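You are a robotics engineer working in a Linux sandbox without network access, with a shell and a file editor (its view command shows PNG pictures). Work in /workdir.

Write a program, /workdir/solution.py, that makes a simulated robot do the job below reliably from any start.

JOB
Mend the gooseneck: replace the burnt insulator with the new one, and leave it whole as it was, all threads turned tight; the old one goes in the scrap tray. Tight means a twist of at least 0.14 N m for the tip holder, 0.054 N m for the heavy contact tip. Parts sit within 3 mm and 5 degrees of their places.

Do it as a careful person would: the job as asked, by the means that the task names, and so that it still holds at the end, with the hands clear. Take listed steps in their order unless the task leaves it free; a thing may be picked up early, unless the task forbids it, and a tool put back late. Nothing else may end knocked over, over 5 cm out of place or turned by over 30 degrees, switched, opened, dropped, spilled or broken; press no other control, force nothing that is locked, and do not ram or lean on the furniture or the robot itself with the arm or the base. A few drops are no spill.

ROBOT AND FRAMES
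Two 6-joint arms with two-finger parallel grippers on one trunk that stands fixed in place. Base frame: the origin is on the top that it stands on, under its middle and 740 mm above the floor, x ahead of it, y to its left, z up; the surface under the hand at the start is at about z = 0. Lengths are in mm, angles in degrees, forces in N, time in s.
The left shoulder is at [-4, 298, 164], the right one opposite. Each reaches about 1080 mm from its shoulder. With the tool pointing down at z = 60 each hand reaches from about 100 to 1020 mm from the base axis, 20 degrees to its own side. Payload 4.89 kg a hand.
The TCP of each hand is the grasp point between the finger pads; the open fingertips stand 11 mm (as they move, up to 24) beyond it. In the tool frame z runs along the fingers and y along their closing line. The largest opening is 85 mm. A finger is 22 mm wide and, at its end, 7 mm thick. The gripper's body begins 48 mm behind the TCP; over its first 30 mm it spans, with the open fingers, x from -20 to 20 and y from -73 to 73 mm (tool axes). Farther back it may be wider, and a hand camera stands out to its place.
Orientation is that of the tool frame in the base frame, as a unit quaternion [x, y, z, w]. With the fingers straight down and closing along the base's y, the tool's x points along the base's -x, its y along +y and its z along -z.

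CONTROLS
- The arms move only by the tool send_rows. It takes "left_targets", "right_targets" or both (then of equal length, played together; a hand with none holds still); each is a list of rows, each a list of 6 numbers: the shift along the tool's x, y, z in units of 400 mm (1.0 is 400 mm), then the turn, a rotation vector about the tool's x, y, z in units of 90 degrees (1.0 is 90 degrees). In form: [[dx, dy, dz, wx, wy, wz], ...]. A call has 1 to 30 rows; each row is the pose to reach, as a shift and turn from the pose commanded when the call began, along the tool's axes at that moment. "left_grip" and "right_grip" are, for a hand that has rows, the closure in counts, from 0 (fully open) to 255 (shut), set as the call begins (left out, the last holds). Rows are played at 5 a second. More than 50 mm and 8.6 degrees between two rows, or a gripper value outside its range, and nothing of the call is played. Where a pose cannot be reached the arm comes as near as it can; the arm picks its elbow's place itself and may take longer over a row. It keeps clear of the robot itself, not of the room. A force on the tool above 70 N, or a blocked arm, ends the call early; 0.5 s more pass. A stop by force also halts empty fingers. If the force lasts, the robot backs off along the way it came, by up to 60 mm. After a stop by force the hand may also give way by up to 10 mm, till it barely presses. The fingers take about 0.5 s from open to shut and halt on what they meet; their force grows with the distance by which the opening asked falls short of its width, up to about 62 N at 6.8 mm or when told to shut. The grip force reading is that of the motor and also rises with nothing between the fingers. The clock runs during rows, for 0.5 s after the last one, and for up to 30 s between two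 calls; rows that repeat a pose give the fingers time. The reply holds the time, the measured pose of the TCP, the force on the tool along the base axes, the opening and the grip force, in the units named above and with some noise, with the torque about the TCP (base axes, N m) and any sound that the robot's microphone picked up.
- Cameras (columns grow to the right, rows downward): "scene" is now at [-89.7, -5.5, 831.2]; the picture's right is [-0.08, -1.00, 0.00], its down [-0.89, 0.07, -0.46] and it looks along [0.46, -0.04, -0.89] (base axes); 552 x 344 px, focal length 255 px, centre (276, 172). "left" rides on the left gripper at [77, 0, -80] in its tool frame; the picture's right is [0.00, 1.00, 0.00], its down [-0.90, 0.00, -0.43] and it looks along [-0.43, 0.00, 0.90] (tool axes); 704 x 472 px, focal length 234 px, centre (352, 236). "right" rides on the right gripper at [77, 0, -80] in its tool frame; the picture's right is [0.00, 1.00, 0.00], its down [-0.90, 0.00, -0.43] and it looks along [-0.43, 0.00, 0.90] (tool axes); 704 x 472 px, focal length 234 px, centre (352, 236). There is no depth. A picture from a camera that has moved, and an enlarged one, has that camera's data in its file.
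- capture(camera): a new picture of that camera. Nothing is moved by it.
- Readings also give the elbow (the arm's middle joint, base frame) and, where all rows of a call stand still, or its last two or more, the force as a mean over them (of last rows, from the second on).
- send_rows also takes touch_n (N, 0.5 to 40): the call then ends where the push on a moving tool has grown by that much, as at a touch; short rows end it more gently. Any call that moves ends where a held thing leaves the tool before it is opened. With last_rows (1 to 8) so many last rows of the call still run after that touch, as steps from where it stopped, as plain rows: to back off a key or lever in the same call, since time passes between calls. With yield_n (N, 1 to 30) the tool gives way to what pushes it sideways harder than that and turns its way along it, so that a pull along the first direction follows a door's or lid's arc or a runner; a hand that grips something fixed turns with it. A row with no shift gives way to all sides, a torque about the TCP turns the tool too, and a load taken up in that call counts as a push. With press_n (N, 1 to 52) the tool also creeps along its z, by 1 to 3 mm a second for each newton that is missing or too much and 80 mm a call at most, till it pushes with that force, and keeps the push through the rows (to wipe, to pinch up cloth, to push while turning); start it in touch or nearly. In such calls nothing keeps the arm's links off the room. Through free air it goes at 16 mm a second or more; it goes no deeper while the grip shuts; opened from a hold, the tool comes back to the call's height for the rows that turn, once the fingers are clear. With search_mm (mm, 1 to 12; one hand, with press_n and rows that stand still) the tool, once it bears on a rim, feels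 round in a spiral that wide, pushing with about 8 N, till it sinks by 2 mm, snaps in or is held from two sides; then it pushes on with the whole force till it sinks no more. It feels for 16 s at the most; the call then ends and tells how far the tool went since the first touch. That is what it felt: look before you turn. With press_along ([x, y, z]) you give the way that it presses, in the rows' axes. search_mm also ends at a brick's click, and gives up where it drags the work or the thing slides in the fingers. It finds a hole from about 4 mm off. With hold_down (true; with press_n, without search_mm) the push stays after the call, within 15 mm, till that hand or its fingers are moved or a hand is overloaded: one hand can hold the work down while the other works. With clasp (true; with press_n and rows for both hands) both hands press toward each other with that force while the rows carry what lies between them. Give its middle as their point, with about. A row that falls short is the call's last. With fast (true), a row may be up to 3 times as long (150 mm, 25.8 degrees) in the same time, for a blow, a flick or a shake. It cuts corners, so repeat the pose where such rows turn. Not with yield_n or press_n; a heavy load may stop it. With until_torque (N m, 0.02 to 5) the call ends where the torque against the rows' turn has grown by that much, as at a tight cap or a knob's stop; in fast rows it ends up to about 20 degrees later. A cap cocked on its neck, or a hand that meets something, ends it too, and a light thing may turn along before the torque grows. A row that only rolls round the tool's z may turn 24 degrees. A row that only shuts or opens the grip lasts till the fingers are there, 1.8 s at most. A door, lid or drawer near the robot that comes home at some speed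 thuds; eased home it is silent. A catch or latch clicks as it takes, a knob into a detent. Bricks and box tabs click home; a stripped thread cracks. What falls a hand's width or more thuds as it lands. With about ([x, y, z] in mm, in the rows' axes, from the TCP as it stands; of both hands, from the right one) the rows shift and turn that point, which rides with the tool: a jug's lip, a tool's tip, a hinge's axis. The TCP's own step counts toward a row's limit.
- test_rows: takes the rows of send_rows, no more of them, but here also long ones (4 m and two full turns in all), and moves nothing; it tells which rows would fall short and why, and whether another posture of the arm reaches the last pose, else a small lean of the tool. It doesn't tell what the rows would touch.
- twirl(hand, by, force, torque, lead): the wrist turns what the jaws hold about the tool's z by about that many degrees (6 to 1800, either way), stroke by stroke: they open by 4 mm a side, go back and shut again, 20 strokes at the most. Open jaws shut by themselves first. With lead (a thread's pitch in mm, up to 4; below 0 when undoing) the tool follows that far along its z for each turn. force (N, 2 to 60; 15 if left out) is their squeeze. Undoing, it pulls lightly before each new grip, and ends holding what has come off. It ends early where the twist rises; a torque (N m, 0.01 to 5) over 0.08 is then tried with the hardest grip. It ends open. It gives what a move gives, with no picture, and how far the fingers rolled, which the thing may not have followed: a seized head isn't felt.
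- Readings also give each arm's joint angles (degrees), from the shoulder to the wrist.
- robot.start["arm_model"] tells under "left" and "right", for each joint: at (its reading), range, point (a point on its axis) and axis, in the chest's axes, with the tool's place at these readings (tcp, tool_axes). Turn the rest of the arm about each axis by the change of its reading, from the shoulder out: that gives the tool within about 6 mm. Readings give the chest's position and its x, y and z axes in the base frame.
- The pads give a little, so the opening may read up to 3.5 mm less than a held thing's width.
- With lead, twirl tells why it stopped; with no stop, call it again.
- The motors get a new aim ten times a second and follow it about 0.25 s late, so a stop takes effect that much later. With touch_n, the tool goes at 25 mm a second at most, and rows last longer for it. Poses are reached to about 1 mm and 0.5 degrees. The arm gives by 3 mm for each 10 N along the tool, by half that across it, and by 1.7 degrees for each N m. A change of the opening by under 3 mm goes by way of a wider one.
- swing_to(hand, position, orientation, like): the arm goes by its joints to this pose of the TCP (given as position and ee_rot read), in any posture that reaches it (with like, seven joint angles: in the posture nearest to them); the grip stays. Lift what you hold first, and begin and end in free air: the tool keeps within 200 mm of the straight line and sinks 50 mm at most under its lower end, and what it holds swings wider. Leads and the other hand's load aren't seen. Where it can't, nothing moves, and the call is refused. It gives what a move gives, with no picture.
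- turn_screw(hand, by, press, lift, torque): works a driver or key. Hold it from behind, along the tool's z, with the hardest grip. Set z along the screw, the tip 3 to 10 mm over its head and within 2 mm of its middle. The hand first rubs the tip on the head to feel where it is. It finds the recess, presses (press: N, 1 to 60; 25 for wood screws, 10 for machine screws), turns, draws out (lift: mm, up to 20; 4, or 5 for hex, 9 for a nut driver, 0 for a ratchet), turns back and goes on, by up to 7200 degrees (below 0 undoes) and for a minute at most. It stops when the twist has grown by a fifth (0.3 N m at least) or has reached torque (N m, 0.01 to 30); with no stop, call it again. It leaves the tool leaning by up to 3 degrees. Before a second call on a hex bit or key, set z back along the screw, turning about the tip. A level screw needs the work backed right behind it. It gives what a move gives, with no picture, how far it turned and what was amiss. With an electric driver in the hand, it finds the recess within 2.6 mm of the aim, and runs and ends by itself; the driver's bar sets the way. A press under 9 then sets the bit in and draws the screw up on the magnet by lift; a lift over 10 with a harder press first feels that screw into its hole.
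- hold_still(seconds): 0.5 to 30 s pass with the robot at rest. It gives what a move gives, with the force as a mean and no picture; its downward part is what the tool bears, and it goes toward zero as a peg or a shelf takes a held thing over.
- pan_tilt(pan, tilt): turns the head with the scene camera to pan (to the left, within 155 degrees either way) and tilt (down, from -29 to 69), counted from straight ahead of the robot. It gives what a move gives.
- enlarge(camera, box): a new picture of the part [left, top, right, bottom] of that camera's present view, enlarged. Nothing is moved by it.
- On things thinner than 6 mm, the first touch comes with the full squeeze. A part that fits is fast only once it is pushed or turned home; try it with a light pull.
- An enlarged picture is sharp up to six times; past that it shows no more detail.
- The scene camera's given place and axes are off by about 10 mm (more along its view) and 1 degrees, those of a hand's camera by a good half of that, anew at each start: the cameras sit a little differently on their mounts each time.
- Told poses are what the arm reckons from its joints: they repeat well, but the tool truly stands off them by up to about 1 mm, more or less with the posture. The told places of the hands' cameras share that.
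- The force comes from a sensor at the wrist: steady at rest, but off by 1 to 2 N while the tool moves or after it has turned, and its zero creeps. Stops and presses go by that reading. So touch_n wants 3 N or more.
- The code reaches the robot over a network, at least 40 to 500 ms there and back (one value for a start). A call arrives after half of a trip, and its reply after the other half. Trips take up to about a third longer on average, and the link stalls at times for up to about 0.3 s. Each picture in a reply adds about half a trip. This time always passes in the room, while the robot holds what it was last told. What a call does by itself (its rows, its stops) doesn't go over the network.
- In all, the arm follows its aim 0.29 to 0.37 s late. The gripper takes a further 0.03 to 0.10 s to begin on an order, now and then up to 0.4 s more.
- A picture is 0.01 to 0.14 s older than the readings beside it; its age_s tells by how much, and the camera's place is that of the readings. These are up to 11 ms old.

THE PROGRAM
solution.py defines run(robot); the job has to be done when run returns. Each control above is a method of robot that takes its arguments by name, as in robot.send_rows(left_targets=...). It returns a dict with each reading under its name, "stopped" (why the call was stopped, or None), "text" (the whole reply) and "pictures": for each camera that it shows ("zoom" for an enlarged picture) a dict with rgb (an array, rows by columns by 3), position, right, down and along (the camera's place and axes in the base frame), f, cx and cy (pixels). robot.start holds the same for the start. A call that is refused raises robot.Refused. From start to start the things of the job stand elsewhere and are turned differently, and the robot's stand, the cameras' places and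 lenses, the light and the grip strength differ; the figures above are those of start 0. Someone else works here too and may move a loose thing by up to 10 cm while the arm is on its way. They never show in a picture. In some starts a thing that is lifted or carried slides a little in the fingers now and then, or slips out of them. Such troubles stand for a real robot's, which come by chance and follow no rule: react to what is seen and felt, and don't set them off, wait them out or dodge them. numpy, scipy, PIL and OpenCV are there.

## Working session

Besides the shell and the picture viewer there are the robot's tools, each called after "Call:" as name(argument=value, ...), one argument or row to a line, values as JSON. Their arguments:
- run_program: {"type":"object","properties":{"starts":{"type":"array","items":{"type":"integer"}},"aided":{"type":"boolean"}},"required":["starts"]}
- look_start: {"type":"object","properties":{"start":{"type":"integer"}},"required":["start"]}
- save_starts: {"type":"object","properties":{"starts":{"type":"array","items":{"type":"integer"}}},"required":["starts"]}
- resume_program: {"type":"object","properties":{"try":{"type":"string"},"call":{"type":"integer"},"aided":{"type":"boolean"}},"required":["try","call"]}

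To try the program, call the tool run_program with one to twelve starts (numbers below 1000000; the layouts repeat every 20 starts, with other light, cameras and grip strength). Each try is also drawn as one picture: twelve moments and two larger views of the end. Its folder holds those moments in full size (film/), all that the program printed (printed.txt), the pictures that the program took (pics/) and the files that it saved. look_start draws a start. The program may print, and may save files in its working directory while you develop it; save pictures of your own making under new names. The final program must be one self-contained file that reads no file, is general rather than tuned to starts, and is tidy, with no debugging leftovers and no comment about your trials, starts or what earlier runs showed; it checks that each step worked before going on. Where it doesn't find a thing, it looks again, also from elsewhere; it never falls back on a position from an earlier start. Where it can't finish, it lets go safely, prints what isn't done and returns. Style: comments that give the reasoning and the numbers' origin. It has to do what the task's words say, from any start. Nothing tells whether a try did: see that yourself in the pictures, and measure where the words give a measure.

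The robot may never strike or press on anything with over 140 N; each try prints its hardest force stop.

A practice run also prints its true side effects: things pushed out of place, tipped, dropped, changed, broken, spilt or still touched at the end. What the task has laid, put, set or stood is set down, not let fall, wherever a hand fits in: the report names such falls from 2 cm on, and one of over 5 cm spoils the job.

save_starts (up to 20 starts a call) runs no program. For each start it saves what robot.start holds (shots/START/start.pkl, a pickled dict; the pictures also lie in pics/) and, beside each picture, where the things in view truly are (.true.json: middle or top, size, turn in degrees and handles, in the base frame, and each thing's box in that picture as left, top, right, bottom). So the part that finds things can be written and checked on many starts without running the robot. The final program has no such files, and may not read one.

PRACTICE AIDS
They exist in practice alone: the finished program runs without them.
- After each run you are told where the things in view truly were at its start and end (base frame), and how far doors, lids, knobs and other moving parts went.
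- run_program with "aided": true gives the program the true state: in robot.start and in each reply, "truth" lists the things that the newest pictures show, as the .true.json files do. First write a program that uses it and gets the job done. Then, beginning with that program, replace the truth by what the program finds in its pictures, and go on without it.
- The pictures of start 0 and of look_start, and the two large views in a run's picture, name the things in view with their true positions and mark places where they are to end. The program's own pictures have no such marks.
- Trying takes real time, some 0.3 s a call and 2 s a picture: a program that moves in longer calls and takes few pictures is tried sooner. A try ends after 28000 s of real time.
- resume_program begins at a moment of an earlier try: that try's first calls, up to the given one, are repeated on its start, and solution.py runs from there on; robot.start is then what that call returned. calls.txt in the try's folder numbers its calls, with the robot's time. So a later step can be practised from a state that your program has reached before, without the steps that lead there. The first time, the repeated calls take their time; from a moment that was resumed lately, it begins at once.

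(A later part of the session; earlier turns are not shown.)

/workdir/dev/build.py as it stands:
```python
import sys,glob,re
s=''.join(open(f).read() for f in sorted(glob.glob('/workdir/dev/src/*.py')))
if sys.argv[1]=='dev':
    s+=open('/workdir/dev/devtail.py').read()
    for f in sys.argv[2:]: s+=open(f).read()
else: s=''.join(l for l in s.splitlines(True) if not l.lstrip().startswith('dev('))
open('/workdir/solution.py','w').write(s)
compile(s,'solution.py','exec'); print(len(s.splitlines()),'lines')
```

```bash
cd /workdir && sed -n 1080,1400p solution.py
```

```text
                middle = pose.outward(part.shape.middle)
                fresh = len(examined) < 4 and not looks_at(middle, examined) and looks_at(middle, dismissed) < 2
                if fresh and self.sure(score, part, pose) and self.hand.reaches(self.over(middle, self.NEAR_Z)):
                    if found := self.examine(part, middle):
                        return found
                    examined.append(middle)
            dismissed += examined
        raise Stuck(f"the {part.name} was not found")

    def in_hand(self, part, grip):
        """The held part's pose in the tool's frame, or None. The pads let it slide and swivel only in their own
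        plane. A close view serves for small slides; a wider one follows if it has gone farther."""
        middle = Pose(grip.outward(part.shape.middle))
        for reach in (12, part.shape.height):
            view = self.look(self.hand.pose.outward(middle.p + reach / 2 * UP), part.shape.radius + reach / 2 + 3)
            tool = view.tool
            score, pose = fit([view], part.shape, tool @ grip, (0.3, 0.2, 0.3, 0, 0.3, 0), tool.R, BLURS[4:])
            trials = [tool @ middle @ Pose([x, 0, z], turn([0, swivel, 0])) @ middle.inverse() @ grip
                      for x in (-4, 0, 4) for z in np.arange(-3, reach + 1, 3) for swivel in range(-30, 31, 10)]
            trials.sort(key=lambda trial: -Outline(view, part.shape, trial).slide(1)[0])
            slid = best_of(fit([view], part.shape, trial, (2, 0.2, 3, 0, 8, 0), tool.R) for trial in trials[:4])
            if slid[0] > 1.15 * score:
                score, pose = slid
            if score > SURE:
                return tool.inverse() @ pose
        return None


# ---------------------------------------------------------------- the job

# Twice what the job calls tight, which leaves room for the torque sensor's 0.02 N m.
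HOLDER_TORQUE, TIP_TORQUE = 0.28, 0.12
# The holder's thread advances 1.4 mm a turn. Strokes are whole sixths, so that the pads meet flats again.
PITCH, STROKE = 1.4, 240
# How far over their seats the holder meets its thread and the nozzle its spring, with 1.5 mm to spare.
THREAD_HEIGHT, SPRING_HEIGHT = 6.5, 14.5
# The spring lets the nozzle by at 15 N; at 25 N it would slide in the fingers.
SNAP_N = 21


class Grasp:
    """A way to take a part. grip is the part's pose in the tool's frame, with the fingertips ending at the
    pinched point of it; the jaws close from opening to width."""

    def __init__(self, pose, R, spin, pinched, width, opening):
        self.grip = Pose(fingertip(width) * UP - R @ pinched, R @ turn(-spin * UP))
        self.tool, self.width, self.opening = pose @ self.grip.inverse(), width, opening

    @classmethod
    def along(cls, part, pose, spin, bite, spare=16, aside=0, slant=0):
        """slant is the angle between the fingers and the part's axis."""
        return cls(pose, turn([0, 180 - slant, 0]), spin, [aside, 0, bite], part.width, part.width + spare)

    @classmethod
    def across(cls, part, pose, spin, slant, depth):
        """The fingertips end depth mm past the axis."""
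        return cls(pose, turn([0, 180 - slant, 0]), pose.upper_side + spin, [-np.sign(slant) * depth, 0, part.waist],
                   part.waist_width, part.girth + 8)

    @classmethod
    def by_ends(cls, part, pose, spin, side, aside, depth):
        length = part.shape.height
        return cls(pose, turn(side * 90 * UP) @ turn([0, 90, 0]), pose.upper_side + spin, [-depth, aside, length / 2],
                   length, length + 10)


class Job:
    def __init__(self, robot):
        self.robot = robot
        # The parts board lies too close to the right arm's base for that arm, so the left one does the work.
        self.hand, self.idle_hand = Hand(robot, "left"), Hand(robot, "right")
        self.bench = Bench()
        self.eye = Eye(self.hand, self.bench)
        self.held = self.grip = None
        self.missed_at = {}

    # -------- planning

    def ranked(self, grasps, relief, wrist):
        """The (grasp, penalty) pairs that leave the hand room, the best grasp first."""
        scored = []
        for grasp, penalty in grasps:
            tool = grasp.tool
            # The tool leans by 62 degrees at most and its closing line by 27, so that the pads can come from above.
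            if tool.tilt > 118 and abs(tool.R[2, 1]) < 0.45 and self.hand.within_range(tool):
                room = relief.room(self.hand.points(tool, grasp.opening, grasp.width))
                if room:
                    scored.append((penalty + 10 / room + abs(self.hand.wrist(tool) - wrist) / 400, grasp))
        return [grasp for _, grasp in sorted(scored, key=lambda item: item[0])]

    def grasp_on_neck(self, part, pose, bite, wrist):
        """Nothing else is as high as the neck, so here the wrist's range alone decides.
        A round part that hangs cocked is taken by its two level sides, with the hand upright."""
        grasps = [Grasp.along(part, pose, spin, bite) for spin in part.spins]
        if pose.tilt > 6 and not part.six_sided:
            grasps = [Grasp.along(part, pose, pose.upper_side + spin, bite, slant=slant)
                      for spin, slant in ((0, pose.tilt), (180, -pose.tilt))]
        return min(grasps, key=lambda grasp: abs(self.hand.wrist(grasp.tool) - wrist))

    def grasp_from_above(self, part, pose):
        """The best grasp along the part's axis, or None. In a tight place a shallower or narrower one may fit
        or, failing that, one that is a little askew."""
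        if pose.tilt > 40:
            return None
        if self.bench.on_axis(pose):
            return self.grasp_on_neck(part, pose, part.bite, -STROKE / 2 if part is HOLDER else 50)

        def grasps(asides, slants):
            choices = itertools.product(part.spins, (0, 4, 8, 12), (16, 8), asides, slants)
            for spin, less, spare, aside, slant in choices:
                if part.bite + less < part.shape.height - 4:
                    yield (Grasp.along(part, pose, spin, part.bite + less, spare, aside, slant),
                           less / 6 + 4 / spare + abs(aside) / 5 + abs(slant) / 12)

        relief = self.bench.relief(part)
        return next((grasp for skews in (((0,), (0,)), ((0, -5, 5), (0, -12, 12)))
                     for grasp in self.ranked(grasps(*skews), relief, 50)[:60] if self.hand.reaches(grasp.tool)), None)

    def grasp_from_side(self, part, pose, tilt):
        """The best grasp from the side that also lets the part be set down with that tilt, or None.
        One that has rolled against something can only be taken by its ends."""
        def clears_floor(grasp):
            rested = part.shape.resting(tilted(FLIP @ grasp.grip.R, tilt), self.bench.neck.p)
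            return self.hand.points(rested @ grasp.grip.inverse(), grasp.width)[:, 2].min() > -0.5

        relief = self.bench.relief(part)
        leans = {slant: max(abs(slant - pose.tilt), abs(slant - tilt)) for slant in range(30, 160, 5)}
        grasps = [(Grasp.across(part, pose, spin, side * slant, depth), lean / 30 - depth / 3)
                  for spin in range(0, 360, 20) for side in (1, -1) for depth in (6, 4, 2, 0, -2)
                  for slant, lean in leans.items() if lean <= 65]
        if tilt:
            grasps += [(Grasp.by_ends(part, pose, spin, side, aside, depth), 1 + (abs(aside) - depth) / 3)
                       for spin in (0, -20, 20, -40, 40) for side in (1, -1)
                       for aside in (0, -4, 4, -8, 8) for depth in (6, 3, 0, -3)]
        spots = self.bench.spots(part, relief)
        best = itertools.islice(filter(clears_floor, self.ranked(grasps, relief, 0)), 80)
        return next((grasp for grasp in best if self.hand.reaches(grasp.tool)
                     and self.placement(part, grasp.grip, grasp.width, tilt, spots, relief)), None)

    def any_grasp(self, part, pose):
        """A grasp with which the part can be stood up or, failing that, at least laid somewhere else, or None."""
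        poses = (pose, part.reversed(pose)) if part.reversible else (pose,)
        from_side = (self.grasp_from_side(part, one, tilt) for tilt in (0, part.lying) for one in poses)
        return self.grasp_from_above(part, pose) or next(filter(None, from_side), None)

    def placement(self, part, grip, width, tilt, spots, relief):
        """The tool's pose that sets the part down with that tilt on the first spot with room for it, or None."""
        hand = self.hand

        def fits(tool):
            points = hand.points(tool, round(width) + 14, round(width))
            return hand.within_range(tool) and (points[:, 2] > relief.at(points, 10) - 1).all()

        def roomy(spot):
            for yaw in (0, -90, 90, 180, -45, 45, -135, 135):
                pose = part.shape.resting(tilted(pointing_down(yaw) @ grip.R, tilt), spot)
                tools = [pose @ grip.inverse()]
                if tilt:
                    # A part is laid down only to be stood up later, so there has to be room for that grasp too.
                    tools.append(Grasp.across(part, pose, 0, 60, 0).tool)
                if all(map(fits, tools)):
                    yield tools

        options = itertools.islice((tools for spot in spots for tools in roomy(spot)), 80)
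        return next((tools[0] for tools in options if all(map(hand.reaches, tools))), None)

    def pushes(self, part, pose):
        """The penalty and the tool's first and last pose for each way in which shut fingers can shift the part."""
        hand, neck, relief = self.hand, self.bench.neck, self.bench.relief(part)
        points, middle = pose.outward(part.shape.points), pose.outward(part.shape.middle)
        # Aimed 2 mm under the part's top, the fingertips press on it with about 7 N.
        crest = points[points[:, 2] > points[:, 2].max() - 0.5].mean(0) - 2 * UP
        outward = unit((middle - neck.p) * [1, 1, 0])
        # It may roll on, so it is best sent toward this arm's side.
        best_way = outward + unit(hand.shoulder - middle)

        def strokes(way):
            """The penalty, the fingertips' first place and their travel: from behind the part or, where a wall
            leaves no room there, on top of it, to roll or drag it out."""
            # A part gets over the screws' heads, 5 mm high, but not up the plate's edge.
            free = next((far for far in range(0, 45, 9)
                         if (points[:, 2] + 6 < relief.at(points + (far + 9) * way, -1)).any()), 45)
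            if free >= 18:
                behind = middle - way * (((middle - points) @ way).max() + 14)
                for higher in (0, 5):
                    yield 2 - free / 22 + higher / 5, behind + higher * UP, min(free + 3, 45)
                for back in (8, 3, -3):
                    yield 6 - back / 5 + 5 * abs(way @ pose.axis), crest - back * way, 20

        for heading in range(0, 360, 15):
            way = turn(heading * UP)[:, 0]
            for (penalty, first, travel), yaw, lean in itertools.product(strokes(way), range(0, 360, 45), (0, 15, 30)):
                R = turn(lean * np.cross(UP, outward)) @ pointing_down(heading + yaw)
                start = Pose(first - fingertip(0) * R[:, 2], R)
                path = np.linspace(0, travel, 6)[:, None, None] * way
                room = hand.within_range(start) and relief.room(hand.points(start, 0) + path)
                if room:
                    penalty += 10 / room + lean / 30 + yaw % 90 / 45 - way @ best_way
                    yield penalty, start, start.shifted(travel * way)

    # -------- taking and setting down

    def locate(self, part):
        """The part's pose. Every part that has gone astray is searched for first, since it may be in the way."""
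        bench, eye = self.bench, self.eye
        found = []
        while lost := next((one for one in PARTS if one not in bench.places), None):
            near = self.hand.aim.p
            self.hand.jaws(85)
            pose = eye.on_neck(lost)
            if not pose:
                eye.hover(bench.neck.p, eye.FAR_Z)
                eye.find_tray()
                eye.find_board()
                pose = eye.search(lost, near)
            bench.places[lost] = pose
            found.append(lost)
            # In falling it may have knocked others aside.
            for other in bench.neighbours(lost):
                if other not in found and (pose := eye.confirm(other, bench.places.pop(other))):
                    bench.places[other] = pose
        return bench.places[part]

    def sight(self, part):
        """Check that the part is still in its place: someone may have moved it. One that a search has found again
        just where it was missed is merely hard to make out from here."""
        known = self.bench.places.pop(part)
        pose = self.eye.confirm(part, known)
        middle = known.outward(part.shape.middle)
        if not pose and np.linalg.norm(middle - self.missed_at.get(part, np.inf)) > 2:
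            self.missed_at[part] = middle
            raise Setback(f"the {part.name} is not where it was")
        self.bench.places[part] = pose or known
        return pose or known

    def close_on(self, part, grasp):
        hand = self.hand
        planned = self.bench.places[part] = grasp.tool @ grasp.grip

        def aimed():
            pose = self.sight(part)
            if part.six_sided or 40 < pose.tilt < 150:
                return pose @ grasp.grip.inverse()
            return grasp.tool.shifted(pose.outward(part.shape.middle) - planned.outward(part.shape.middle))

        top = planned.outward(part.shape.points)[:, 2].max()
        hand.travel(grasp.tool, max(TRAVEL_Z, top + 45))
        hand.jaws(grasp.opening)
        # The pads pass the part in their own plane; looking and feeling begin with the fingertips 20 mm over it.
        tool = grasp.tool
        way = unit(UP - tool.R[:, 1] * tool.R[2, 1])
        hand.move(tool.shifted(way * (top + 45 - tool.p[2])))
        if hand.approach(aimed(), (12, 5), way):
            del self.bench.places[part]
            raise Setback(f"the fingers met something on the way to the {part.name}")
        tool = aimed()
        hand.move(tool.shifted(hand.aim.p - hand.pose.p), STEADY)
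        hand.jaws(0)
        pose = self.bench.places.pop(part)
        # The pads give by up to 3.5 mm.
        if not grasp.width - 3.5 < hand.opening < grasp.opening - 5:
            raise Setback(f"the fingers missed the {part.name}")
        # Closing centres the part between the pads and lays it flat against them.
        x, _, z = hand.pose.inward(pose.p)
        self.grip = Pose([x, grasp.grip.p[1], z], grasp.grip.R)

    def take(self, part, grasp):
        hand = self.hand
        on_neck = self.bench.on_axis(self.bench.places[part])
        self.close_on(part, grasp)
        if on_neck and part is HOLDER:
            self.unscrew()
        self.held = part
        # Slowly while the nozzle's spring lets go, and evenly until the bore is off the neck.
        hand.move(hand.aim.shifted(15 * UP), 3)
        if on_neck:
            hand.move(hand.aim.shifted(55 * UP), 10)
        hand.rise()
        self.check_grip()

    def check_grip(self):
        if self.hand.opening < min(self.held.waist_width, TIP_WIDTH) - 3.5:
            raise Setback(f"the {self.held.name} has slipped out of the fingers")

    def inspect(self):
        """See how the part sits in the fingers now. False if that cannot be made out."""
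        self.check_grip()
        grip = self.eye.in_hand(self.held, self.grip)
        self.grip = grip or self.grip
        return grip is not None

    def release(self, pose):
        hand, part = self.hand, self.held
        hand.jaws(hand.opening + 12)
        self.held, self.bench.places[part] = None, pose
        self.missed_at.pop(part, None)
        hand.move(hand.aim.shifted(20 * UP), 10)
        hand.rise()

    def looks_empty(self, spot):
        """Even the smallest part shows as 150 square mm of lines; the board's little hole shows as 60."""
        view = self.eye.look(spot, 90, self.held)
        for piece in self.held.shape.pieces:
            view.hide(piece, view.tool @ self.grip)
        grid = np.stack(np.meshgrid(np.arange(-24, 25), np.arange(-24, 25), [0]), -1).reshape(-1, 3)
        points = spot + grid[np.linalg.norm(grid, axis=1) < 24]
        return (view.lines()[view.index(view.project(points))] & view.shows(points)).sum() < 90

    def lower(self, tool, tilt, spot):
        """Lower the held part on the spot and let go once it bears. False if it does not come down as it should."""
        hand, part = self.hand, self.held
        if tool.tilt < 179:
            hand.travel(tool)
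        # From this height not even a part that has slid to the fingertips would touch.
        hand.move(tool.shifted(max(part.shape.height - part.bite + 5, 30) * UP), 25)
        seen = self.inspect()
        pose = part.shape.resting(tilted(tool.R @ self.grip.R, tilt), spot)
        tool = pose @ self.grip.inverse()
        hand.approach(tool, (5,))
        # Feeling goes on 16 mm deeper, in case the board has been taken away.
        touched = hand.move(tool.shifted(-16 * UP), CREEP, touch_n=3)
```

```bash
cd /workdir && sed -n 1400,1676p solution.py
```

```text
        touched = hand.move(tool.shifted(-16 * UP), CREEP, touch_n=3)
        self.check_grip()
        if not touched or (seen and hand.pose.p[2] > tool.p[2] + 8):
            return False
        self.release(pose.shifted((hand.pose.p - tool.p) * [1, 1, 0]))
        return True

    def set_down(self):
        """Put the held part on the best spot that proves free: on its foot if the grasp allows it, else on its side
        or, failing that, as it hangs from the upright hand."""
        hand, part = self.hand, self.held
        if part is BURNT:
            self.eye.hover(self.bench.tray.p, TRAVEL_Z)
            self.eye.find_tray()
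        relief = self.bench.relief(part)
        spots = self.bench.spots(part, relief)
        for tilt in (0, part.lying, 180 - self.grip.tilt):
            while tool := self.placement(part, self.grip, hand.opening, tilt, spots, relief):
                spot = self.bench.floor((tool @ self.grip).outward(part.shape.middle))
                hand.travel(Pose(spot, pointing_down(hand.angles(tool)[1])))
                self.check_grip()
                if self.looks_empty(spot) and self.lower(tool, tilt, spot):
                    return
                spots = [other for other in spots if np.linalg.norm(other - spot) > 45]
        raise Setback(f"there is no room to set the {part.name} down")

    def nudge(self, part):
        """Shift a part that no grasp fits toward the open. False if there is no room even for that."""
        hand = self.hand
        pushes = sorted(self.pushes(part, self.bench.places[part]), key=lambda item: item[0])
        start, end = next((push for _, *push in pushes[:40] if all(map(hand.reaches, push))), (None, None))
        if not start:
            return False
        del self.bench.places[part]
        hand.travel(start)
        hand.jaws(0)
        hand.move(start.shifted(part.shape.height * UP))
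        if not hand.approach(start, (5,)):
            hand.move(start, CREEP)
            hand.move(end, CREEP, touch_n=2 * TOUCH_N)
        hand.rise()
        return True

    def rearrange(self, part):
        """Bring a part nearer to being taken along its axis. One that lies is stood up: taken with the hand slanted
        one way and set down with it slanted the other way. One on its head, or in a corner, is laid in the open.
        If other parts hem it in, one of those is moved instead."""
        crowd = [part] + self.bench.neighbours(part)
        for one in crowd:
            if grasp := self.any_grasp(one, self.bench.places[one]):
                self.take(one, grasp)
                return self.set_down()
        if not any(map(self.nudge, crowd)):
            del self.bench.places[part]
            raise Setback(f"there is no room to take the {part.name}")

    def fetch(self, part):
        for _ in range(5):
            if grasp := self.grasp_from_above(part, self.locate(part)):
                return self.take(part, grasp)
            self.rearrange(part)
        raise Setback(f"the {part.name} would not stand up")

    # -------- threads

    def regrip(self, wrist):
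        """Turn the wrist back to about that angle, with the pads open past the hexagon's 20.6 mm corners."""
        hand = self.hand
        sixths = round((wrist - hand.wrist(hand.aim)) / 60)
        if sixths:
            hand.jaws(27)
            hand.roll(60 * sixths)
            hand.jaws(0)
        if abs(hand.opening - HOLDER.width) > 3.5:
            raise Setback("the fingers have lost the tip holder")

    def unscrew(self):
        hand = self.hand
        for _ in range(10):
            # While the thread holds, the arm gives instead of the holder coming along: 2.5 mm make 8 N.
            start, height = hand.aim, hand.pose.p[2]
            hand.move(start.shifted(2.5 * UP))
            if hand.pose.p[2] - height > 1.5 and hand.aim.p[2] - hand.pose.p[2] < 1.5:
                return
            hand.move(start)
            self.regrip(-STROKE / 2)
            hand.roll(STROKE, PITCH)
        raise Setback("the tip holder does not come off")

    def tighten(self, torque, step):
        """Shut the open jaws and turn on by small steps, 24 degrees at most; True once the twist is there.
        The sensor's zero shifts by up to 0.0015 N m for each degree of the wrist, so it is taken right here."""
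        hand = self.hand
        idle = hand.twist
        hand.jaws(0)
        for _ in range(int(24 / step)):
            hand.roll(-step)
            if hand.twist - idle > torque:
                return True
        return False

    def screw_in(self):
        """Run the holder down its three turns of thread, the last third of a turn slowly, and tighten it."""
        hand = self.hand
        self.held = None
        for _ in range(4):
            binds = hand.roll(-STROKE, PITCH, 15, until_torque=0.6)
            self.regrip(STROKE / 2)
            if binds:
                break
        for _ in range(40):
            # Running down takes 0.04 N m; on the seat the twist grows by 0.03 N m a degree.
            if hand.roll(-30, PITCH, 4, until_torque=0.15):
                hand.jaws(27)
                if self.tighten(HOLDER_TORQUE, 2):
                    self.held = HOLDER
                    return
            if hand.wrist(hand.aim) < -110:
                self.regrip(STROKE / 2)
        raise Setback("the tip holder's thread has not caught")

    # -------- the steps

    def survey(self):
        # Folded up over its base, the right arm has its shoulder turned back and its hand above the left arm.
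        self.idle_hand.move(Pose(self.idle_hand.shoulder + [70, 190, 536], pointing_down(30)))
        self.eye.find_neck()
        for part in (BURNT, RING, HOLDER, DIFFUSER, NOZZLE):
            self.bench.places[part] = self.bench.neck.shifted(part.seat * UP)
        self.eye.hover(self.bench.neck.p, self.eye.FAR_Z)
        self.eye.find_tray()
        self.eye.find_board()
        self.bench.places[NEW] = self.eye.search(NEW, self.bench.neck.p)

    def take_off(self, part):
        if not self.held and self.bench.on_axis(self.locate(part)):
            self.fetch(part)
        if self.held:
            self.set_down()

    def slide_on(self, part):
        """Lower the held part over the neck until it rests on its seat or, the holder, on its thread."""
        hand, neck = self.hand, self.bench.neck
        entry = HOLDER.top if part in (DIFFUSER, NOZZLE) else STUD_TOP
        down = self.eye.over(neck.p, entry, STROKE / 2 if part is HOLDER else 50).R

        def carrying(z):
            return Pose(neck.p + z * UP, tilted(down @ self.grip.R, 0)) @ self.grip.inverse()

        def over_seat():
            return (hand.pose @ self.grip).p[2] - part.seat

        hand.travel(carrying(entry))
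        hand.move(carrying(entry + 25), 25)
        seen = self.inspect()
        # The holder is turned about the tool's axis, so it has to be on it.
        most_off, most_slant = (1.0, 2) if part is HOLDER else (8, 15)
        if not seen or abs(self.grip.p[0]) > most_off or 180 - self.grip.tilt > most_slant:
            raise Setback(f"the {part.name} has shifted in the fingers")
        hand.approach(carrying(entry), (14, 7, 2))
        centred = hand.aim
        seated = centred.p[2] - over_seat()
        # The bores have 0.3 to 1 mm of play. Where a rim catches, the part is lifted and tried a little aside.
        asides = [np.zeros(3)] + [turn(angle * UP) @ [radius, 0, 0] for radius in (0.8, 1.6)
                                  for angle in (0, 180, 90, 270, 45, 225, 135, 315)]
        for aside in asides:
            if aside.any():
                hand.move(centred.shifted(aside).at_height(hand.aim.p[2] + 3), CREEP)
            # The aim lies past the seat, since the arm gives by 3 mm for each 10 N.
            hand.move(hand.aim.at_height(seated - 4), CREEP, touch_n=TOUCH_N)
            if part is NOZZLE and over_seat() < SPRING_HEIGHT:
                hand.move(hand.aim.at_height(seated - 9), CREEP, touch_n=SNAP_N)
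            self.check_grip()
            if over_seat() < (THREAD_HEIGHT if part is HOLDER else 2.0):
                return
        raise Setback(f"the {part.name} does not go on")

    def put_on(self, part):
        hand, neck = self.hand, self.bench.neck
        if self.held:
            self.set_down()
        self.fetch(part)
        self.slide_on(part)
        if part is HOLDER:
            self.screw_in()
        self.release(Pose(neck.p + part.seat * UP, tilted(hand.pose.R @ self.grip.R, 0)))
        self.check_seated(part)

    def check_seated(self, part):
        """The job allows 3 mm; 0.8 mm of that are left for the error of the pictures."""
        pose = self.eye.on_neck(part)
        if not pose or abs(pose.p[2] - part.seat) > 2.2:
            del self.bench.places[part]
            raise Setback(f"the {part.name} is not on its seat")

    def tighten_tip(self):
        """The tip has stayed in its holder, but it is proved tight all the same."""
        hand, neck = self.hand, self.bench.neck
        self.eye.hover(neck.p, TRAVEL_Z)
        self.locate(HOLDER)
        pose = Pose(neck.p + HOLDER.seat * UP, self.sight(HOLDER).R)
        tool = self.grasp_on_neck(HOLDER, pose, TIP_BITE, STROKE / 2).tool
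        hand.travel(tool)
        hand.jaws(24)
        hand.move(tool.shifted(30 * UP))
        if hand.approach(tool, (10, 4, 0)):
            raise Setback("the fingers met something on the way to the contact tip")
        # The tip is stiff on its seat, 0.2 N m a degree, hence the small steps.
        if not self.tighten(TIP_TORQUE, 0.6) or abs(hand.opening - TIP_WIDTH) > 3:
            raise Setback("the contact tip is not tight yet")
        hand.jaws(24)
        hand.rise()

    def scrap(self):
        """See that the burnt insulator is in the tray, and take it there if it is not."""
        bench, eye = self.bench, self.eye
        if not self.held and not bench.in_tray(BURNT, self.locate(BURNT)):
            self.fetch(BURNT)
        if self.held:
            self.set_down()
        eye.hover(self.locate(BURNT).p, TRAVEL_Z)
        pose = self.sight(BURNT)
        eye.find_tray()
        if not bench.in_tray(BURNT, pose):
            raise Setback("the burnt insulator is not in the scrap tray")
        eye.hover(bench.neck.p, eye.FAR_Z)

    # -------- setbacks

    def back_off(self):
        """Get the hand up and clear, keeping hold of a part that is still in it."""
        hand = self.hand
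        hand.rest()
        if self.held and hand.opening < TIP_WIDTH - 3.5:
            self.held = None
        if not self.held:
            hand.jaws(max(hand.opening + 8, 27))
        if hand.aim.p[2] < TRAVEL_Z - 20:
            hand.move(hand.aim.shifted(20 * UP), STEADY)
        hand.rise()

    def persist(self, step, *parts):
        for attempt in range(8):
            try:
                if attempt:
                    self.back_off()
                return step(*parts)
            except (Setback, self.robot.Refused) as setback:
                print(f"Setback: {setback}")
        raise Stuck("one step went wrong again and again")

    def let_go(self):
        """Leave nothing in the hand and the hand clear."""
        self.back_off()
        if self.held:
            self.set_down()


def run(robot):
    job = Job(robot)
    steps = [("find the gooseneck, the tray and the new insulator", job.survey)]
    steps += [(f"take off the {part.name}", job.take_off, part) for part in (NOZZLE, DIFFUSER, HOLDER, RING, BURNT)]
    steps += [(f"put on the {part.name}", job.put_on, part) for part in (NEW, RING, HOLDER)]
    steps += [("tighten the contact tip", job.tighten_tip)]
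    steps += [(f"put on the {part.name}", job.put_on, part) for part in (DIFFUSER, NOZZLE)]
    steps += [("see that the burnt insulator is in the scrap tray", job.scrap)]
    for done, (_, *step) in enumerate(steps):
        try:
            job.persist(*step)
        except Stuck as reason:
            print(f"Stopped: {reason}. Not done: " + "; ".join(name for name, *_ in steps[done:]))
            try:
                job.persist(job.let_go)
            except Stuck:
                print("The hand could not be cleared.")
            return
    print("The gooseneck is mended and the burnt insulator is in the scrap tray.")
```

```bash
cd /workdir && cp solution.py dev/final_v2.py && rm -rf dev/src_v2 && cp -r dev/src dev/src_v2 && python dev/build.py dev dev/drop3.py && tail -5 solution.py
```

```text
1767 lines
    entry = HOLDER.top if part in (DIFFUSER, NOZZLE) else STUD_TOP
    tool = Pose(self.bench.neck.p + [*r.normal(0, 1.5, 2), entry + r.uniform(3, 25)], self.eye.over(self.bench.neck.p, entry).R @ self.grip.R) @ self.grip.inverse()
    hand.travel(tool); hand.move(tool)
    _let(self, part, 'over')
Job.slide_on = _drop_slide_on
```

Call:
run_program(
  starts=[78,86,89,92],
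  aided=true,
)

```text
start 78: the program ran to its end; ended at 1240 s after 668 calls; force stops 0; side effects: none; picture: runs/027_start78/film.png
truly, at the start (base frame, mm): new insulator middle [176.0, -144.0, 16.0], turned 68.0 degrees; nozzle seat ring middle [250.0, -100.0, 101.0], turned -90.0 degrees; heavy contact tip middle [250.0, -100.0, 159.0], turned -90.0 degrees; long nozzle middle [250.0, -100.0, 142.0], turned -90.0 degrees; burnt insulator middle [250.0, -100.0, 101.0], turned -90.0 degrees; neck scrap top [250.0, 40.0, 4.0], turned -90.0 degrees; leaflet middle [541.0, -75.0, 133.0], turned -81.0 degrees; parts board middle [275.0, -250.0, 7.0], turned -90.0 degrees; knurled nut middle [450.0, 195.0, 8.0], turned -90.0 degrees
truly, at the end (base frame, mm): new insulator middle [250.0, -100.0, 101.0], turned 68.0 degrees; nozzle seat ring middle [250.0, -100.0, 101.0], turned 162.0 degrees; heavy contact tip middle [250.0, -100.0, 159.0], turned 76.0 degrees; long nozzle middle [250.0, -100.0, 142.0], turned -96.0 degrees; burnt insulator middle [251.0, 40.0, 20.0], turned -77.0 degrees; neck scrap top [250.0, 40.0, 4.0], turned -90.0 degrees; scrap tray middle [250.0, 40.0, 13.0], turned -90.0 degrees; parts board middle [275.0, -250.0, 7.0], turned -90.0 degrees; leaflet middle [541.0, -75.0, 133.0], turned -81.0 degrees
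Setback: test drop nozzle
Setback: test drop gas diffuser
Setback: test drop tip holder
Setback: test drop seat ring
Setback: test drop burnt insulator
Setback: the seat ring is not where it was
Setback: test drop seat ring
Setback: test drop tip holder
Setback: test drop nozzle
The gooseneck is mended and the burnt insulator is in the scrap tray.

start 86: the program ran to its end; ended at 1143 s after 711 calls; force stops 1, the hardest at 70 N; side effects: none; picture: runs/027_start86/film.png
truly, at the start (base frame, mm): new insulator middle [306.0, -97.0, 24.0], turned 145.0 degrees; nozzle seat ring middle [300.0, -50.0, 101.0], turned -90.0 degrees; heavy contact tip middle [300.0, -50.0, 159.0], turned -90.0 degrees; long nozzle middle [300.0, -50.0, 142.0], turned -90.0 degrees; burnt insulator middle [300.0, -50.0, 101.0], turned -90.0 degrees; neck scrap top [300.0, 90.0, 4.0], turned -90.0 degrees; leaflet middle [584.0, -94.0, 133.0], turned -101.0 degrees; knurled nut middle [500.0, 245.0, 8.0], turned -90.0 degrees; rubber spacer middle [445.0, 245.0, 6.0], turned -90.0 degrees; scrap tray middle [300.0, 90.0, 13.0], turned -90.0 degrees; knurled nut middle [500.0, 300.0, 8.0], turned -90.0 degrees; rubber spacer middle [445.0, 300.0, 6.0], turned -90.0 degrees; parts board middle [325.0, -200.0, 7.0], turned -90.0 degrees; knurled nut middle [500.0, 355.0, 8.0], turned -90.0 degrees; rubber spacer middle [445.0, 355.0, 6.0], turned -90.0 degrees; fan guard middle [315.0, 325.0, 9.0], turned -90.0 degrees
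truly, at the end (base frame, mm): new insulator middle [300.0, -51.0, 101.0], turned 60.0 degrees; nozzle seat ring middle [300.0, -51.0, 101.0], turned -94.0 degrees; gas diffuser middle [334.0, -222.0, 23.0], turned -91.0 degrees; tip holder middle [239.0, -138.0, 9.0], turned -132.0 degrees; heavy contact tip middle [256.0, -119.0, 6.0], turned -132.0 degrees; long nozzle middle [385.0, -173.0, 49.0], turned -89.0 degrees; burnt insulator middle [300.0, 90.0, 20.0], turned -89.0 degrees; neck scrap top [300.0, 90.0, 4.0], turned -90.0 degrees; parts board middle [330.0, -202.0, 7.0], turned -91.0 degrees; scrap tray middle [300.0, 90.0, 13.0], turned -90.0 degrees; leaflet middle [584.0, -94.0, 133.0], turned -101.0 degrees
Setback: test drop nozzle
Setback: test drop gas diffuser
Setback: test drop tip holder
Setback: test drop seat ring
Setback: test drop burnt insulator
Setback: test drop seat ring
Setback: the fingers missed the tip holder
Setback: the fingers missed the tip holder
Setback: the fingers missed the tip holder
Setback: stopped in row 1 (left hand): the force on the tool passed its limit at 70 N (the readings are from after the stop); the commanded pose is now the measured one
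Setback: the tip holder is not where it was
Setback: the fingers missed the tip holder
Setback: the fingers missed the tip holder
Setback: the fingers missed the tip holder
Stopped: one step went wrong again and again. Not done: put on the tip holder; tighten the contact tip; put on the gas diffuser; put on the nozzle; see that the burnt insulator is in the scrap tray

start 89: the program ran to its end; ended at 1148 s after 793 calls; force stops 0; side effects: none; picture: runs/027_start89/film.png
truly, at the start (base frame, mm): new insulator middle [373.0, -135.0, 16.0], turned -157.0 degrees; nozzle seat ring middle [300.0, -150.0, 101.0], turned -90.0 degrees; heavy contact tip middle [300.0, -150.0, 159.0], turned -90.0 degrees; long nozzle middle [300.0, -150.0, 142.0], turned -90.0 degrees; burnt insulator middle [300.0, -150.0, 101.0], turned -90.0 degrees; neck scrap top [300.0, -10.0, 4.0], turned -90.0 degrees; leaflet middle [613.0, -173.0, 133.0], turned -94.0 degrees; knurled nut middle [500.0, 145.0, 8.0], turned -90.0 degrees; rubber spacer middle [445.0, 145.0, 6.0], turned -90.0 degrees; scrap tray middle [300.0, -10.0, 13.0], turned -90.0 degrees; knurled nut middle [500.0, 200.0, 8.0], turned -90.0 degrees; rubber spacer middle [445.0, 200.0, 6.0], turned -90.0 degrees
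truly, at the end (base frame, mm): new insulator middle [300.0, -150.0, 101.0], turned -131.0 degrees; nozzle seat ring middle [300.0, -150.0, 101.0], turned -124.0 degrees; heavy contact tip middle [300.0, -150.0, 159.0], turned 140.0 degrees; long nozzle middle [301.0, -150.0, 142.0], turned -88.0 degrees; burnt insulator middle [302.0, -10.0, 20.0], turned -80.0 degrees; neck scrap top [300.0, -10.0, 4.0], turned -90.0 degrees; scrap tray middle [300.0, -10.0, 13.0], turned -90.0 degrees; parts board middle [325.0, -300.0, 7.0], turned -90.0 degrees; leaflet middle [613.0, -173.0, 133.0], turned -94.0 degrees
Setback: test drop nozzle
Setback: test drop gas diffuser
Setback: test drop tip holder
Setback: test drop seat ring
Setback: test drop burnt insulator
Setback: the seat ring is not where it was
Setback: test drop seat ring
Setback: test drop tip holder
Setback: test drop gas diffuser
The gooseneck is mended and the burnt insulator is in the scrap tray.

start 92: the program ran to its end; ended at 1175 s after 953 calls; force stops 0; side effects: none; picture: runs/027_start92/film.png
truly, at the start (base frame, mm): new insulator middle [264.0, -179.0, 13.0], turned -174.0 degrees; nozzle seat ring middle [300.0, -100.0, 101.0], turned -90.0 degrees; heavy contact tip middle [300.0, -100.0, 159.0], turned -90.0 degrees; long nozzle middle [300.0, -100.0, 142.0], turned -90.0 degrees; burnt insulator middle [300.0, -100.0, 101.0], turned -90.0 degrees; neck scrap top [300.0, 40.0, 4.0], turned -90.0 degrees; leaflet middle [607.0, -190.0, 133.0], turned -93.0 degrees
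truly, at the end (base frame, mm): new insulator middle [300.0, -100.0, 101.0], turned -60.0 degrees; nozzle seat ring middle [300.0, -100.0, 101.0], turned -148.0 degrees; gas diffuser middle [390.0, -31.0, 10.0], turned -92.0 degrees; tip holder middle [251.0, -69.0, 10.0], turned 162.0 degrees; heavy contact tip middle [255.0, -44.0, 7.0], turned 162.0 degrees; long nozzle middle [279.0, -310.0, 49.0], turned -84.0 degrees; burnt insulator middle [302.0, 40.0, 20.0], turned -87.0 degrees; neck scrap top [300.0, 40.0, 4.0], turned -90.0 degrees; scrap tray middle [300.0, 40.0, 13.0], turned -90.0 degrees; parts board middle [222.0, -281.0, 7.0], turned -88.0 degrees; rubber spacer middle [445.0, 195.0, 6.0], turned -90.0 degrees; fan guard middle [315.0, 275.0, 9.0], turned -90.0 degrees; leaflet middle [607.0, -190.0, 133.0], turned -93.0 degrees; knurled nut middle [500.0, 195.0, 8.0], turned -90.0 degrees; rubber spacer middle [445.0, 250.0, 6.0], turned -90.0 degrees
Setback: test drop nozzle
Setback: test drop gas diffuser
Setback: test drop tip holder
Setback: test drop seat ring
Setback: test drop burnt insulator
Setback: the new insulator is not where it was
Setback: the seat ring is not where it was
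Setback: the fingers missed the tip holder
Setback: the fingers missed the tip holder
Setback: the fingers missed the tip holder
Setback: the fingers missed the tip holder
Setback: the fingers missed the tip holder
Setback: the fingers missed the tip holder
Setback: the fingers missed the tip holder
Setback: the fingers missed the tip holder
Stopped: one step went wrong again and again. Not done: put on the tip holder; tighten the contact tip; put on the gas diffuser; put on the nozzle; see that the burnt insulator is in the scrap tray
```

```bash
cd /workdir && python dev/build.py final >/dev/null; wc -l runs/027_start92/log.txt; grep -n -i "holder\|TESTDROP" runs/027_start92/log.txt | cut -c1-260 | head -80
```

```text
197 runs/027_start92/log.txt
12:[55 70s] TESTDROP nozzle lift 81 [298.2 -97.6 232. ]
25:[107 141s] TESTDROP gas diffuser lift 48 [ 299.8 -101.4  206.2]
33:[145 190s] STEP take off the tip holder
34:[150 198s] confirm tip holder 0.83 [0.03 0.05 0.  ]   T[300.0, -100.0, 134.0] 0
35:[154 204s] confirm tip holder 0.86 [-0.22 -0.07  0.  ]   T[300.0, -100.0, 134.0] 0
36:[156 207s] closed tip holder 17.60 [-0.18  0.05  0.58] -128.38 [ 0.  0. -1.] 0.00 33.60 [-0.    0.   26.92]
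43:[187 254s] TESTDROP tip holder lift 19 [298.5 -98.7 170.5]
45:[190 258s] PRINT Setback: test drop tip holder
47:[199 273s] on_neck tip holder 0.14 [-0.33 -0.45  1.48] 0.10   T[246.0, -76.0, 9.0] 95
50:[209 280s] lead tip holder 0.73 [243.69 -63.52   7.57] 93.44   T[246.0, -76.0, 9.0] 95
51:[218 301s] examine tip holder 0.82 [243.31 -64.02   8.76] 95.05   T[246.0, -76.0, 9.0] 95
56:[233 322s] TESTDROP seat ring lift 42 [300.6 -99.5 163.7]
69:[285 387s] TESTDROP burnt insulator lift 28 [300.2 -99.  151.3]
121:[610 714s] STEP put on the tip holder
122:[620 725s] confirm tip holder 0.77 [-1.13  0.67  0.  ]   T[246.0, -76.0, 9.0] 95
123:[624 729s] confirm tip holder 0.76 [-0.19 -0.18  0.  ]   T[246.0, -76.0, 9.0] 95
124:[626 732s] closed tip holder 0.00 [-0.2  -0.3   1.93] -7.29 [1.   0.   0.09] 19.92 28.60 [-25.58   0.    24.26]
125:[626 732s] PRINT Setback: the fingers missed the tip holder
127:[637 748s] on_neck tip holder 0.11 [-0.15  1.21  0.61] 1.20   T[247.0, -76.0, 9.0] 95
130:[647 755s] lead tip holder 0.67 [245.64 -64.07   7.57] 95.34   T[247.0, -76.0, 9.0] 95
131:[656 774s] examine tip holder 0.80 [244.93 -63.94   8.35] 94.85   T[247.0, -76.0, 9.0] 95
132:[667 787s] confirm tip holder 0.78 [-0.44  0.71  0.  ]   T[247.0, -76.0, 9.0] 95
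133:[671 791s] confirm tip holder 0.77 [ 0.16 -0.25  0.  ]   T[247.0, -76.0, 9.0] 95
134:[673 794s] closed tip holder 0.00 [-1.01 -0.47  3.73] -12.63 [1.   0.   0.09] 19.93 28.60 [-25.4    0.    22.27]
135:[673 794s] PRINT Setback: the fingers missed the tip holder
137:[684 810s] on_neck tip holder 0.13 [-1.05 -1.42  0.45] 2.79   T[251.0, -78.0, 9.0] 95
140:[694 816s] lead tip holder 0.68 [252.62 -65.34   7.57] 94.69   T[251.0, -78.0, 9.0] 95
141:[703 836s] examine tip holder 0.77 [251.97 -65.16   8.17] 94.82   T[251.0, -78.0, 9.0] 95
142:[714 851s] confirm tip holder 0.70 [-0.52 -0.01  0.  ]   T[251.0, -78.0, 9.0] 95
143:[718 855s] confirm tip holder 0.67 [-0.45 -0.01  0.  ]   T[251.0, -78.0, 9.0] 95
144:[720 858s] closed tip holder 33.60 [ 0.52 -2.56  9.63] 46.24 [0. 1. 0.] 4.82 68.00 [ -0.   -29.    19.57]
145:[720 858s] PRINT Setback: the fingers missed the tip holder
147:[731 876s] on_neck tip holder 0.12 [-1.44 -0.36 -0.3 ] 2.13   T[251.0, -65.0, 9.0] 95
150:[741 883s] lead tip holder 0.68 [253.38 -52.62   7.57] 93.60   T[251.0, -65.0, 9.0] 95
151:[750 902s] examine tip holder 0.76 [252.66 -52.6    8.34] 94.84   T[251.0, -65.0, 9.0] 95
152:[761 915s] confirm tip holder 0.81 [-0.47  0.66  0.  ]   T[251.0, -65.0, 9.0] 95
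153:[765 919s] confirm tip holder 0.78 [0.28 0.32 0.  ]   T[251.0, -65.0, 9.0] 95
154:[767 921s] closed tip holder 0.00 [-0.91  0.04  1.56] -37.39 [1. 0. 0.] 20.55 28.60 [-25.5    0.    26.49]
155:[767 921s] PRINT Setback: the fingers missed the tip holder
157:[778 937s] on_neck tip holder 0.10 [-1.33 -0.05  1.13] 1.65   T[251.0, -66.0, 9.0] 95
160:[788 944s] lead tip holder 0.67 [253.4  -53.54   7.57] 94.64   T[251.0, -66.0, 9.0] 95
161:[797 965s] examine tip holder 0.80 [252.89 -53.75   7.96] 94.80   T[251.0, -66.0, 9.0] 95
162:[808 978s] confirm tip holder 0.82 [-0.31  0.71  0.  ]   T[251.0, -66.0, 9.0] 95
163:[812 982s] confirm tip holder 0.79 [ 0.19 -0.53  0.  ]   T[251.0, -66.0, 9.0] 95
164:[814 984s] closed tip holder 0.00 [-1.06  0.17  2.34] -38.31 [1. 0. 0.] 20.55 28.60 [-25.5    0.    26.49]
165:[814 984s] PRINT Setback: the fingers missed the tip holder
167:[825 1000s] on_neck tip holder 0.12 [-1.09 -1.33  0.6 ] 2.61   T[250.0, -67.0, 9.0] 95
171:[835 1007s] lead tip holder 0.67 [253.44 -54.57   7.57] 94.49   T[250.0, -67.0, 9.0] 95
172:[844 1027s] examine tip holder 0.79 [252.66 -54.54   8.47] 94.80   T[250.0, -67.0, 9.0] 95
173:[853 1040s] confirm tip holder 0.81 [-0.43  0.38  0.  ]   T[250.0, -67.0, 9.0] 95
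174:[857 1044s] confirm tip holder 0.78 [-0.11  0.35  0.  ]   T[250.0, -67.0, 9.0] 95
175:[859 1046s] closed tip holder 0.00 [-0.06 -0.91  2.13] -39.07 [1. 0. 0.] 20.54 28.60 [-25.5    0.    26.49]
176:[859 1046s] PRINT Setback: the fingers missed the tip holder
178:[870 1062s] on_neck tip holder 0.13 [-1.44 -0.75  0.55] 2.17   T[251.0, -68.0, 9.0] 95
181:[880 1070s] lead tip holder 0.69 [253.21 -55.17   7.57] 94.67   T[251.0, -68.0, 9.0] 95
182:[889 1090s] examine tip holder 0.79 [252.57 -55.36   8.14] 94.84   T[251.0, -68.0, 9.0] 95
183:[898 1102s] confirm tip holder 0.80 [-0.27  0.68  0.  ]   T[251.0, -68.0, 9.0] 95
184:[902 1106s] confirm tip holder 0.77 [-0.11  0.34  0.  ]   T[251.0, -68.0, 9.0] 95
185:[904 1108s] closed tip holder 0.00 [-0.04  0.01  2.26] -37.62 [1. 0. 0.] 20.55 28.60 [-25.5    0.    26.49]
186:[904 1108s] PRINT Setback: the fingers missed the tip holder
188:[915 1124s] on_neck tip holder 0.10 [-1.09  0.17  3.04] 1.91   T[250.0, -68.0, 9.0] 95
191:[925 1131s] lead tip holder 0.67 [253.16 -55.5    7.57] 94.56   T[250.0, -68.0, 9.0] 95
192:[934 1150s] examine tip holder 0.78 [252.55 -55.36   8.17] 94.80   T[250.0, -68.0, 9.0] 95
193:[943 1162s] confirm tip holder 0.81 [-0.39  0.54  0.  ]   T[250.0, -68.0, 9.0] 95
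194:[947 1166s] confirm tip holder 0.78 [0.18 0.03 0.  ]   T[250.0, -68.0, 9.0] 95
195:[949 1169s] closed tip holder 0.00 [-0.5  -0.42  3.13] -39.01 [1. 0. 0.] 20.54 28.60 [-25.5    0.    26.49]
196:[949 1169s] PRINT Setback: the fingers missed the tip holder
197:[949 1169s] PRINT Stopped: one step went wrong again and again. Not done: put on the tip holder; tighten the contact tip; put on the gas diffuser; put on the nozzle; see that the burnt insulator is in the scrap tray
```

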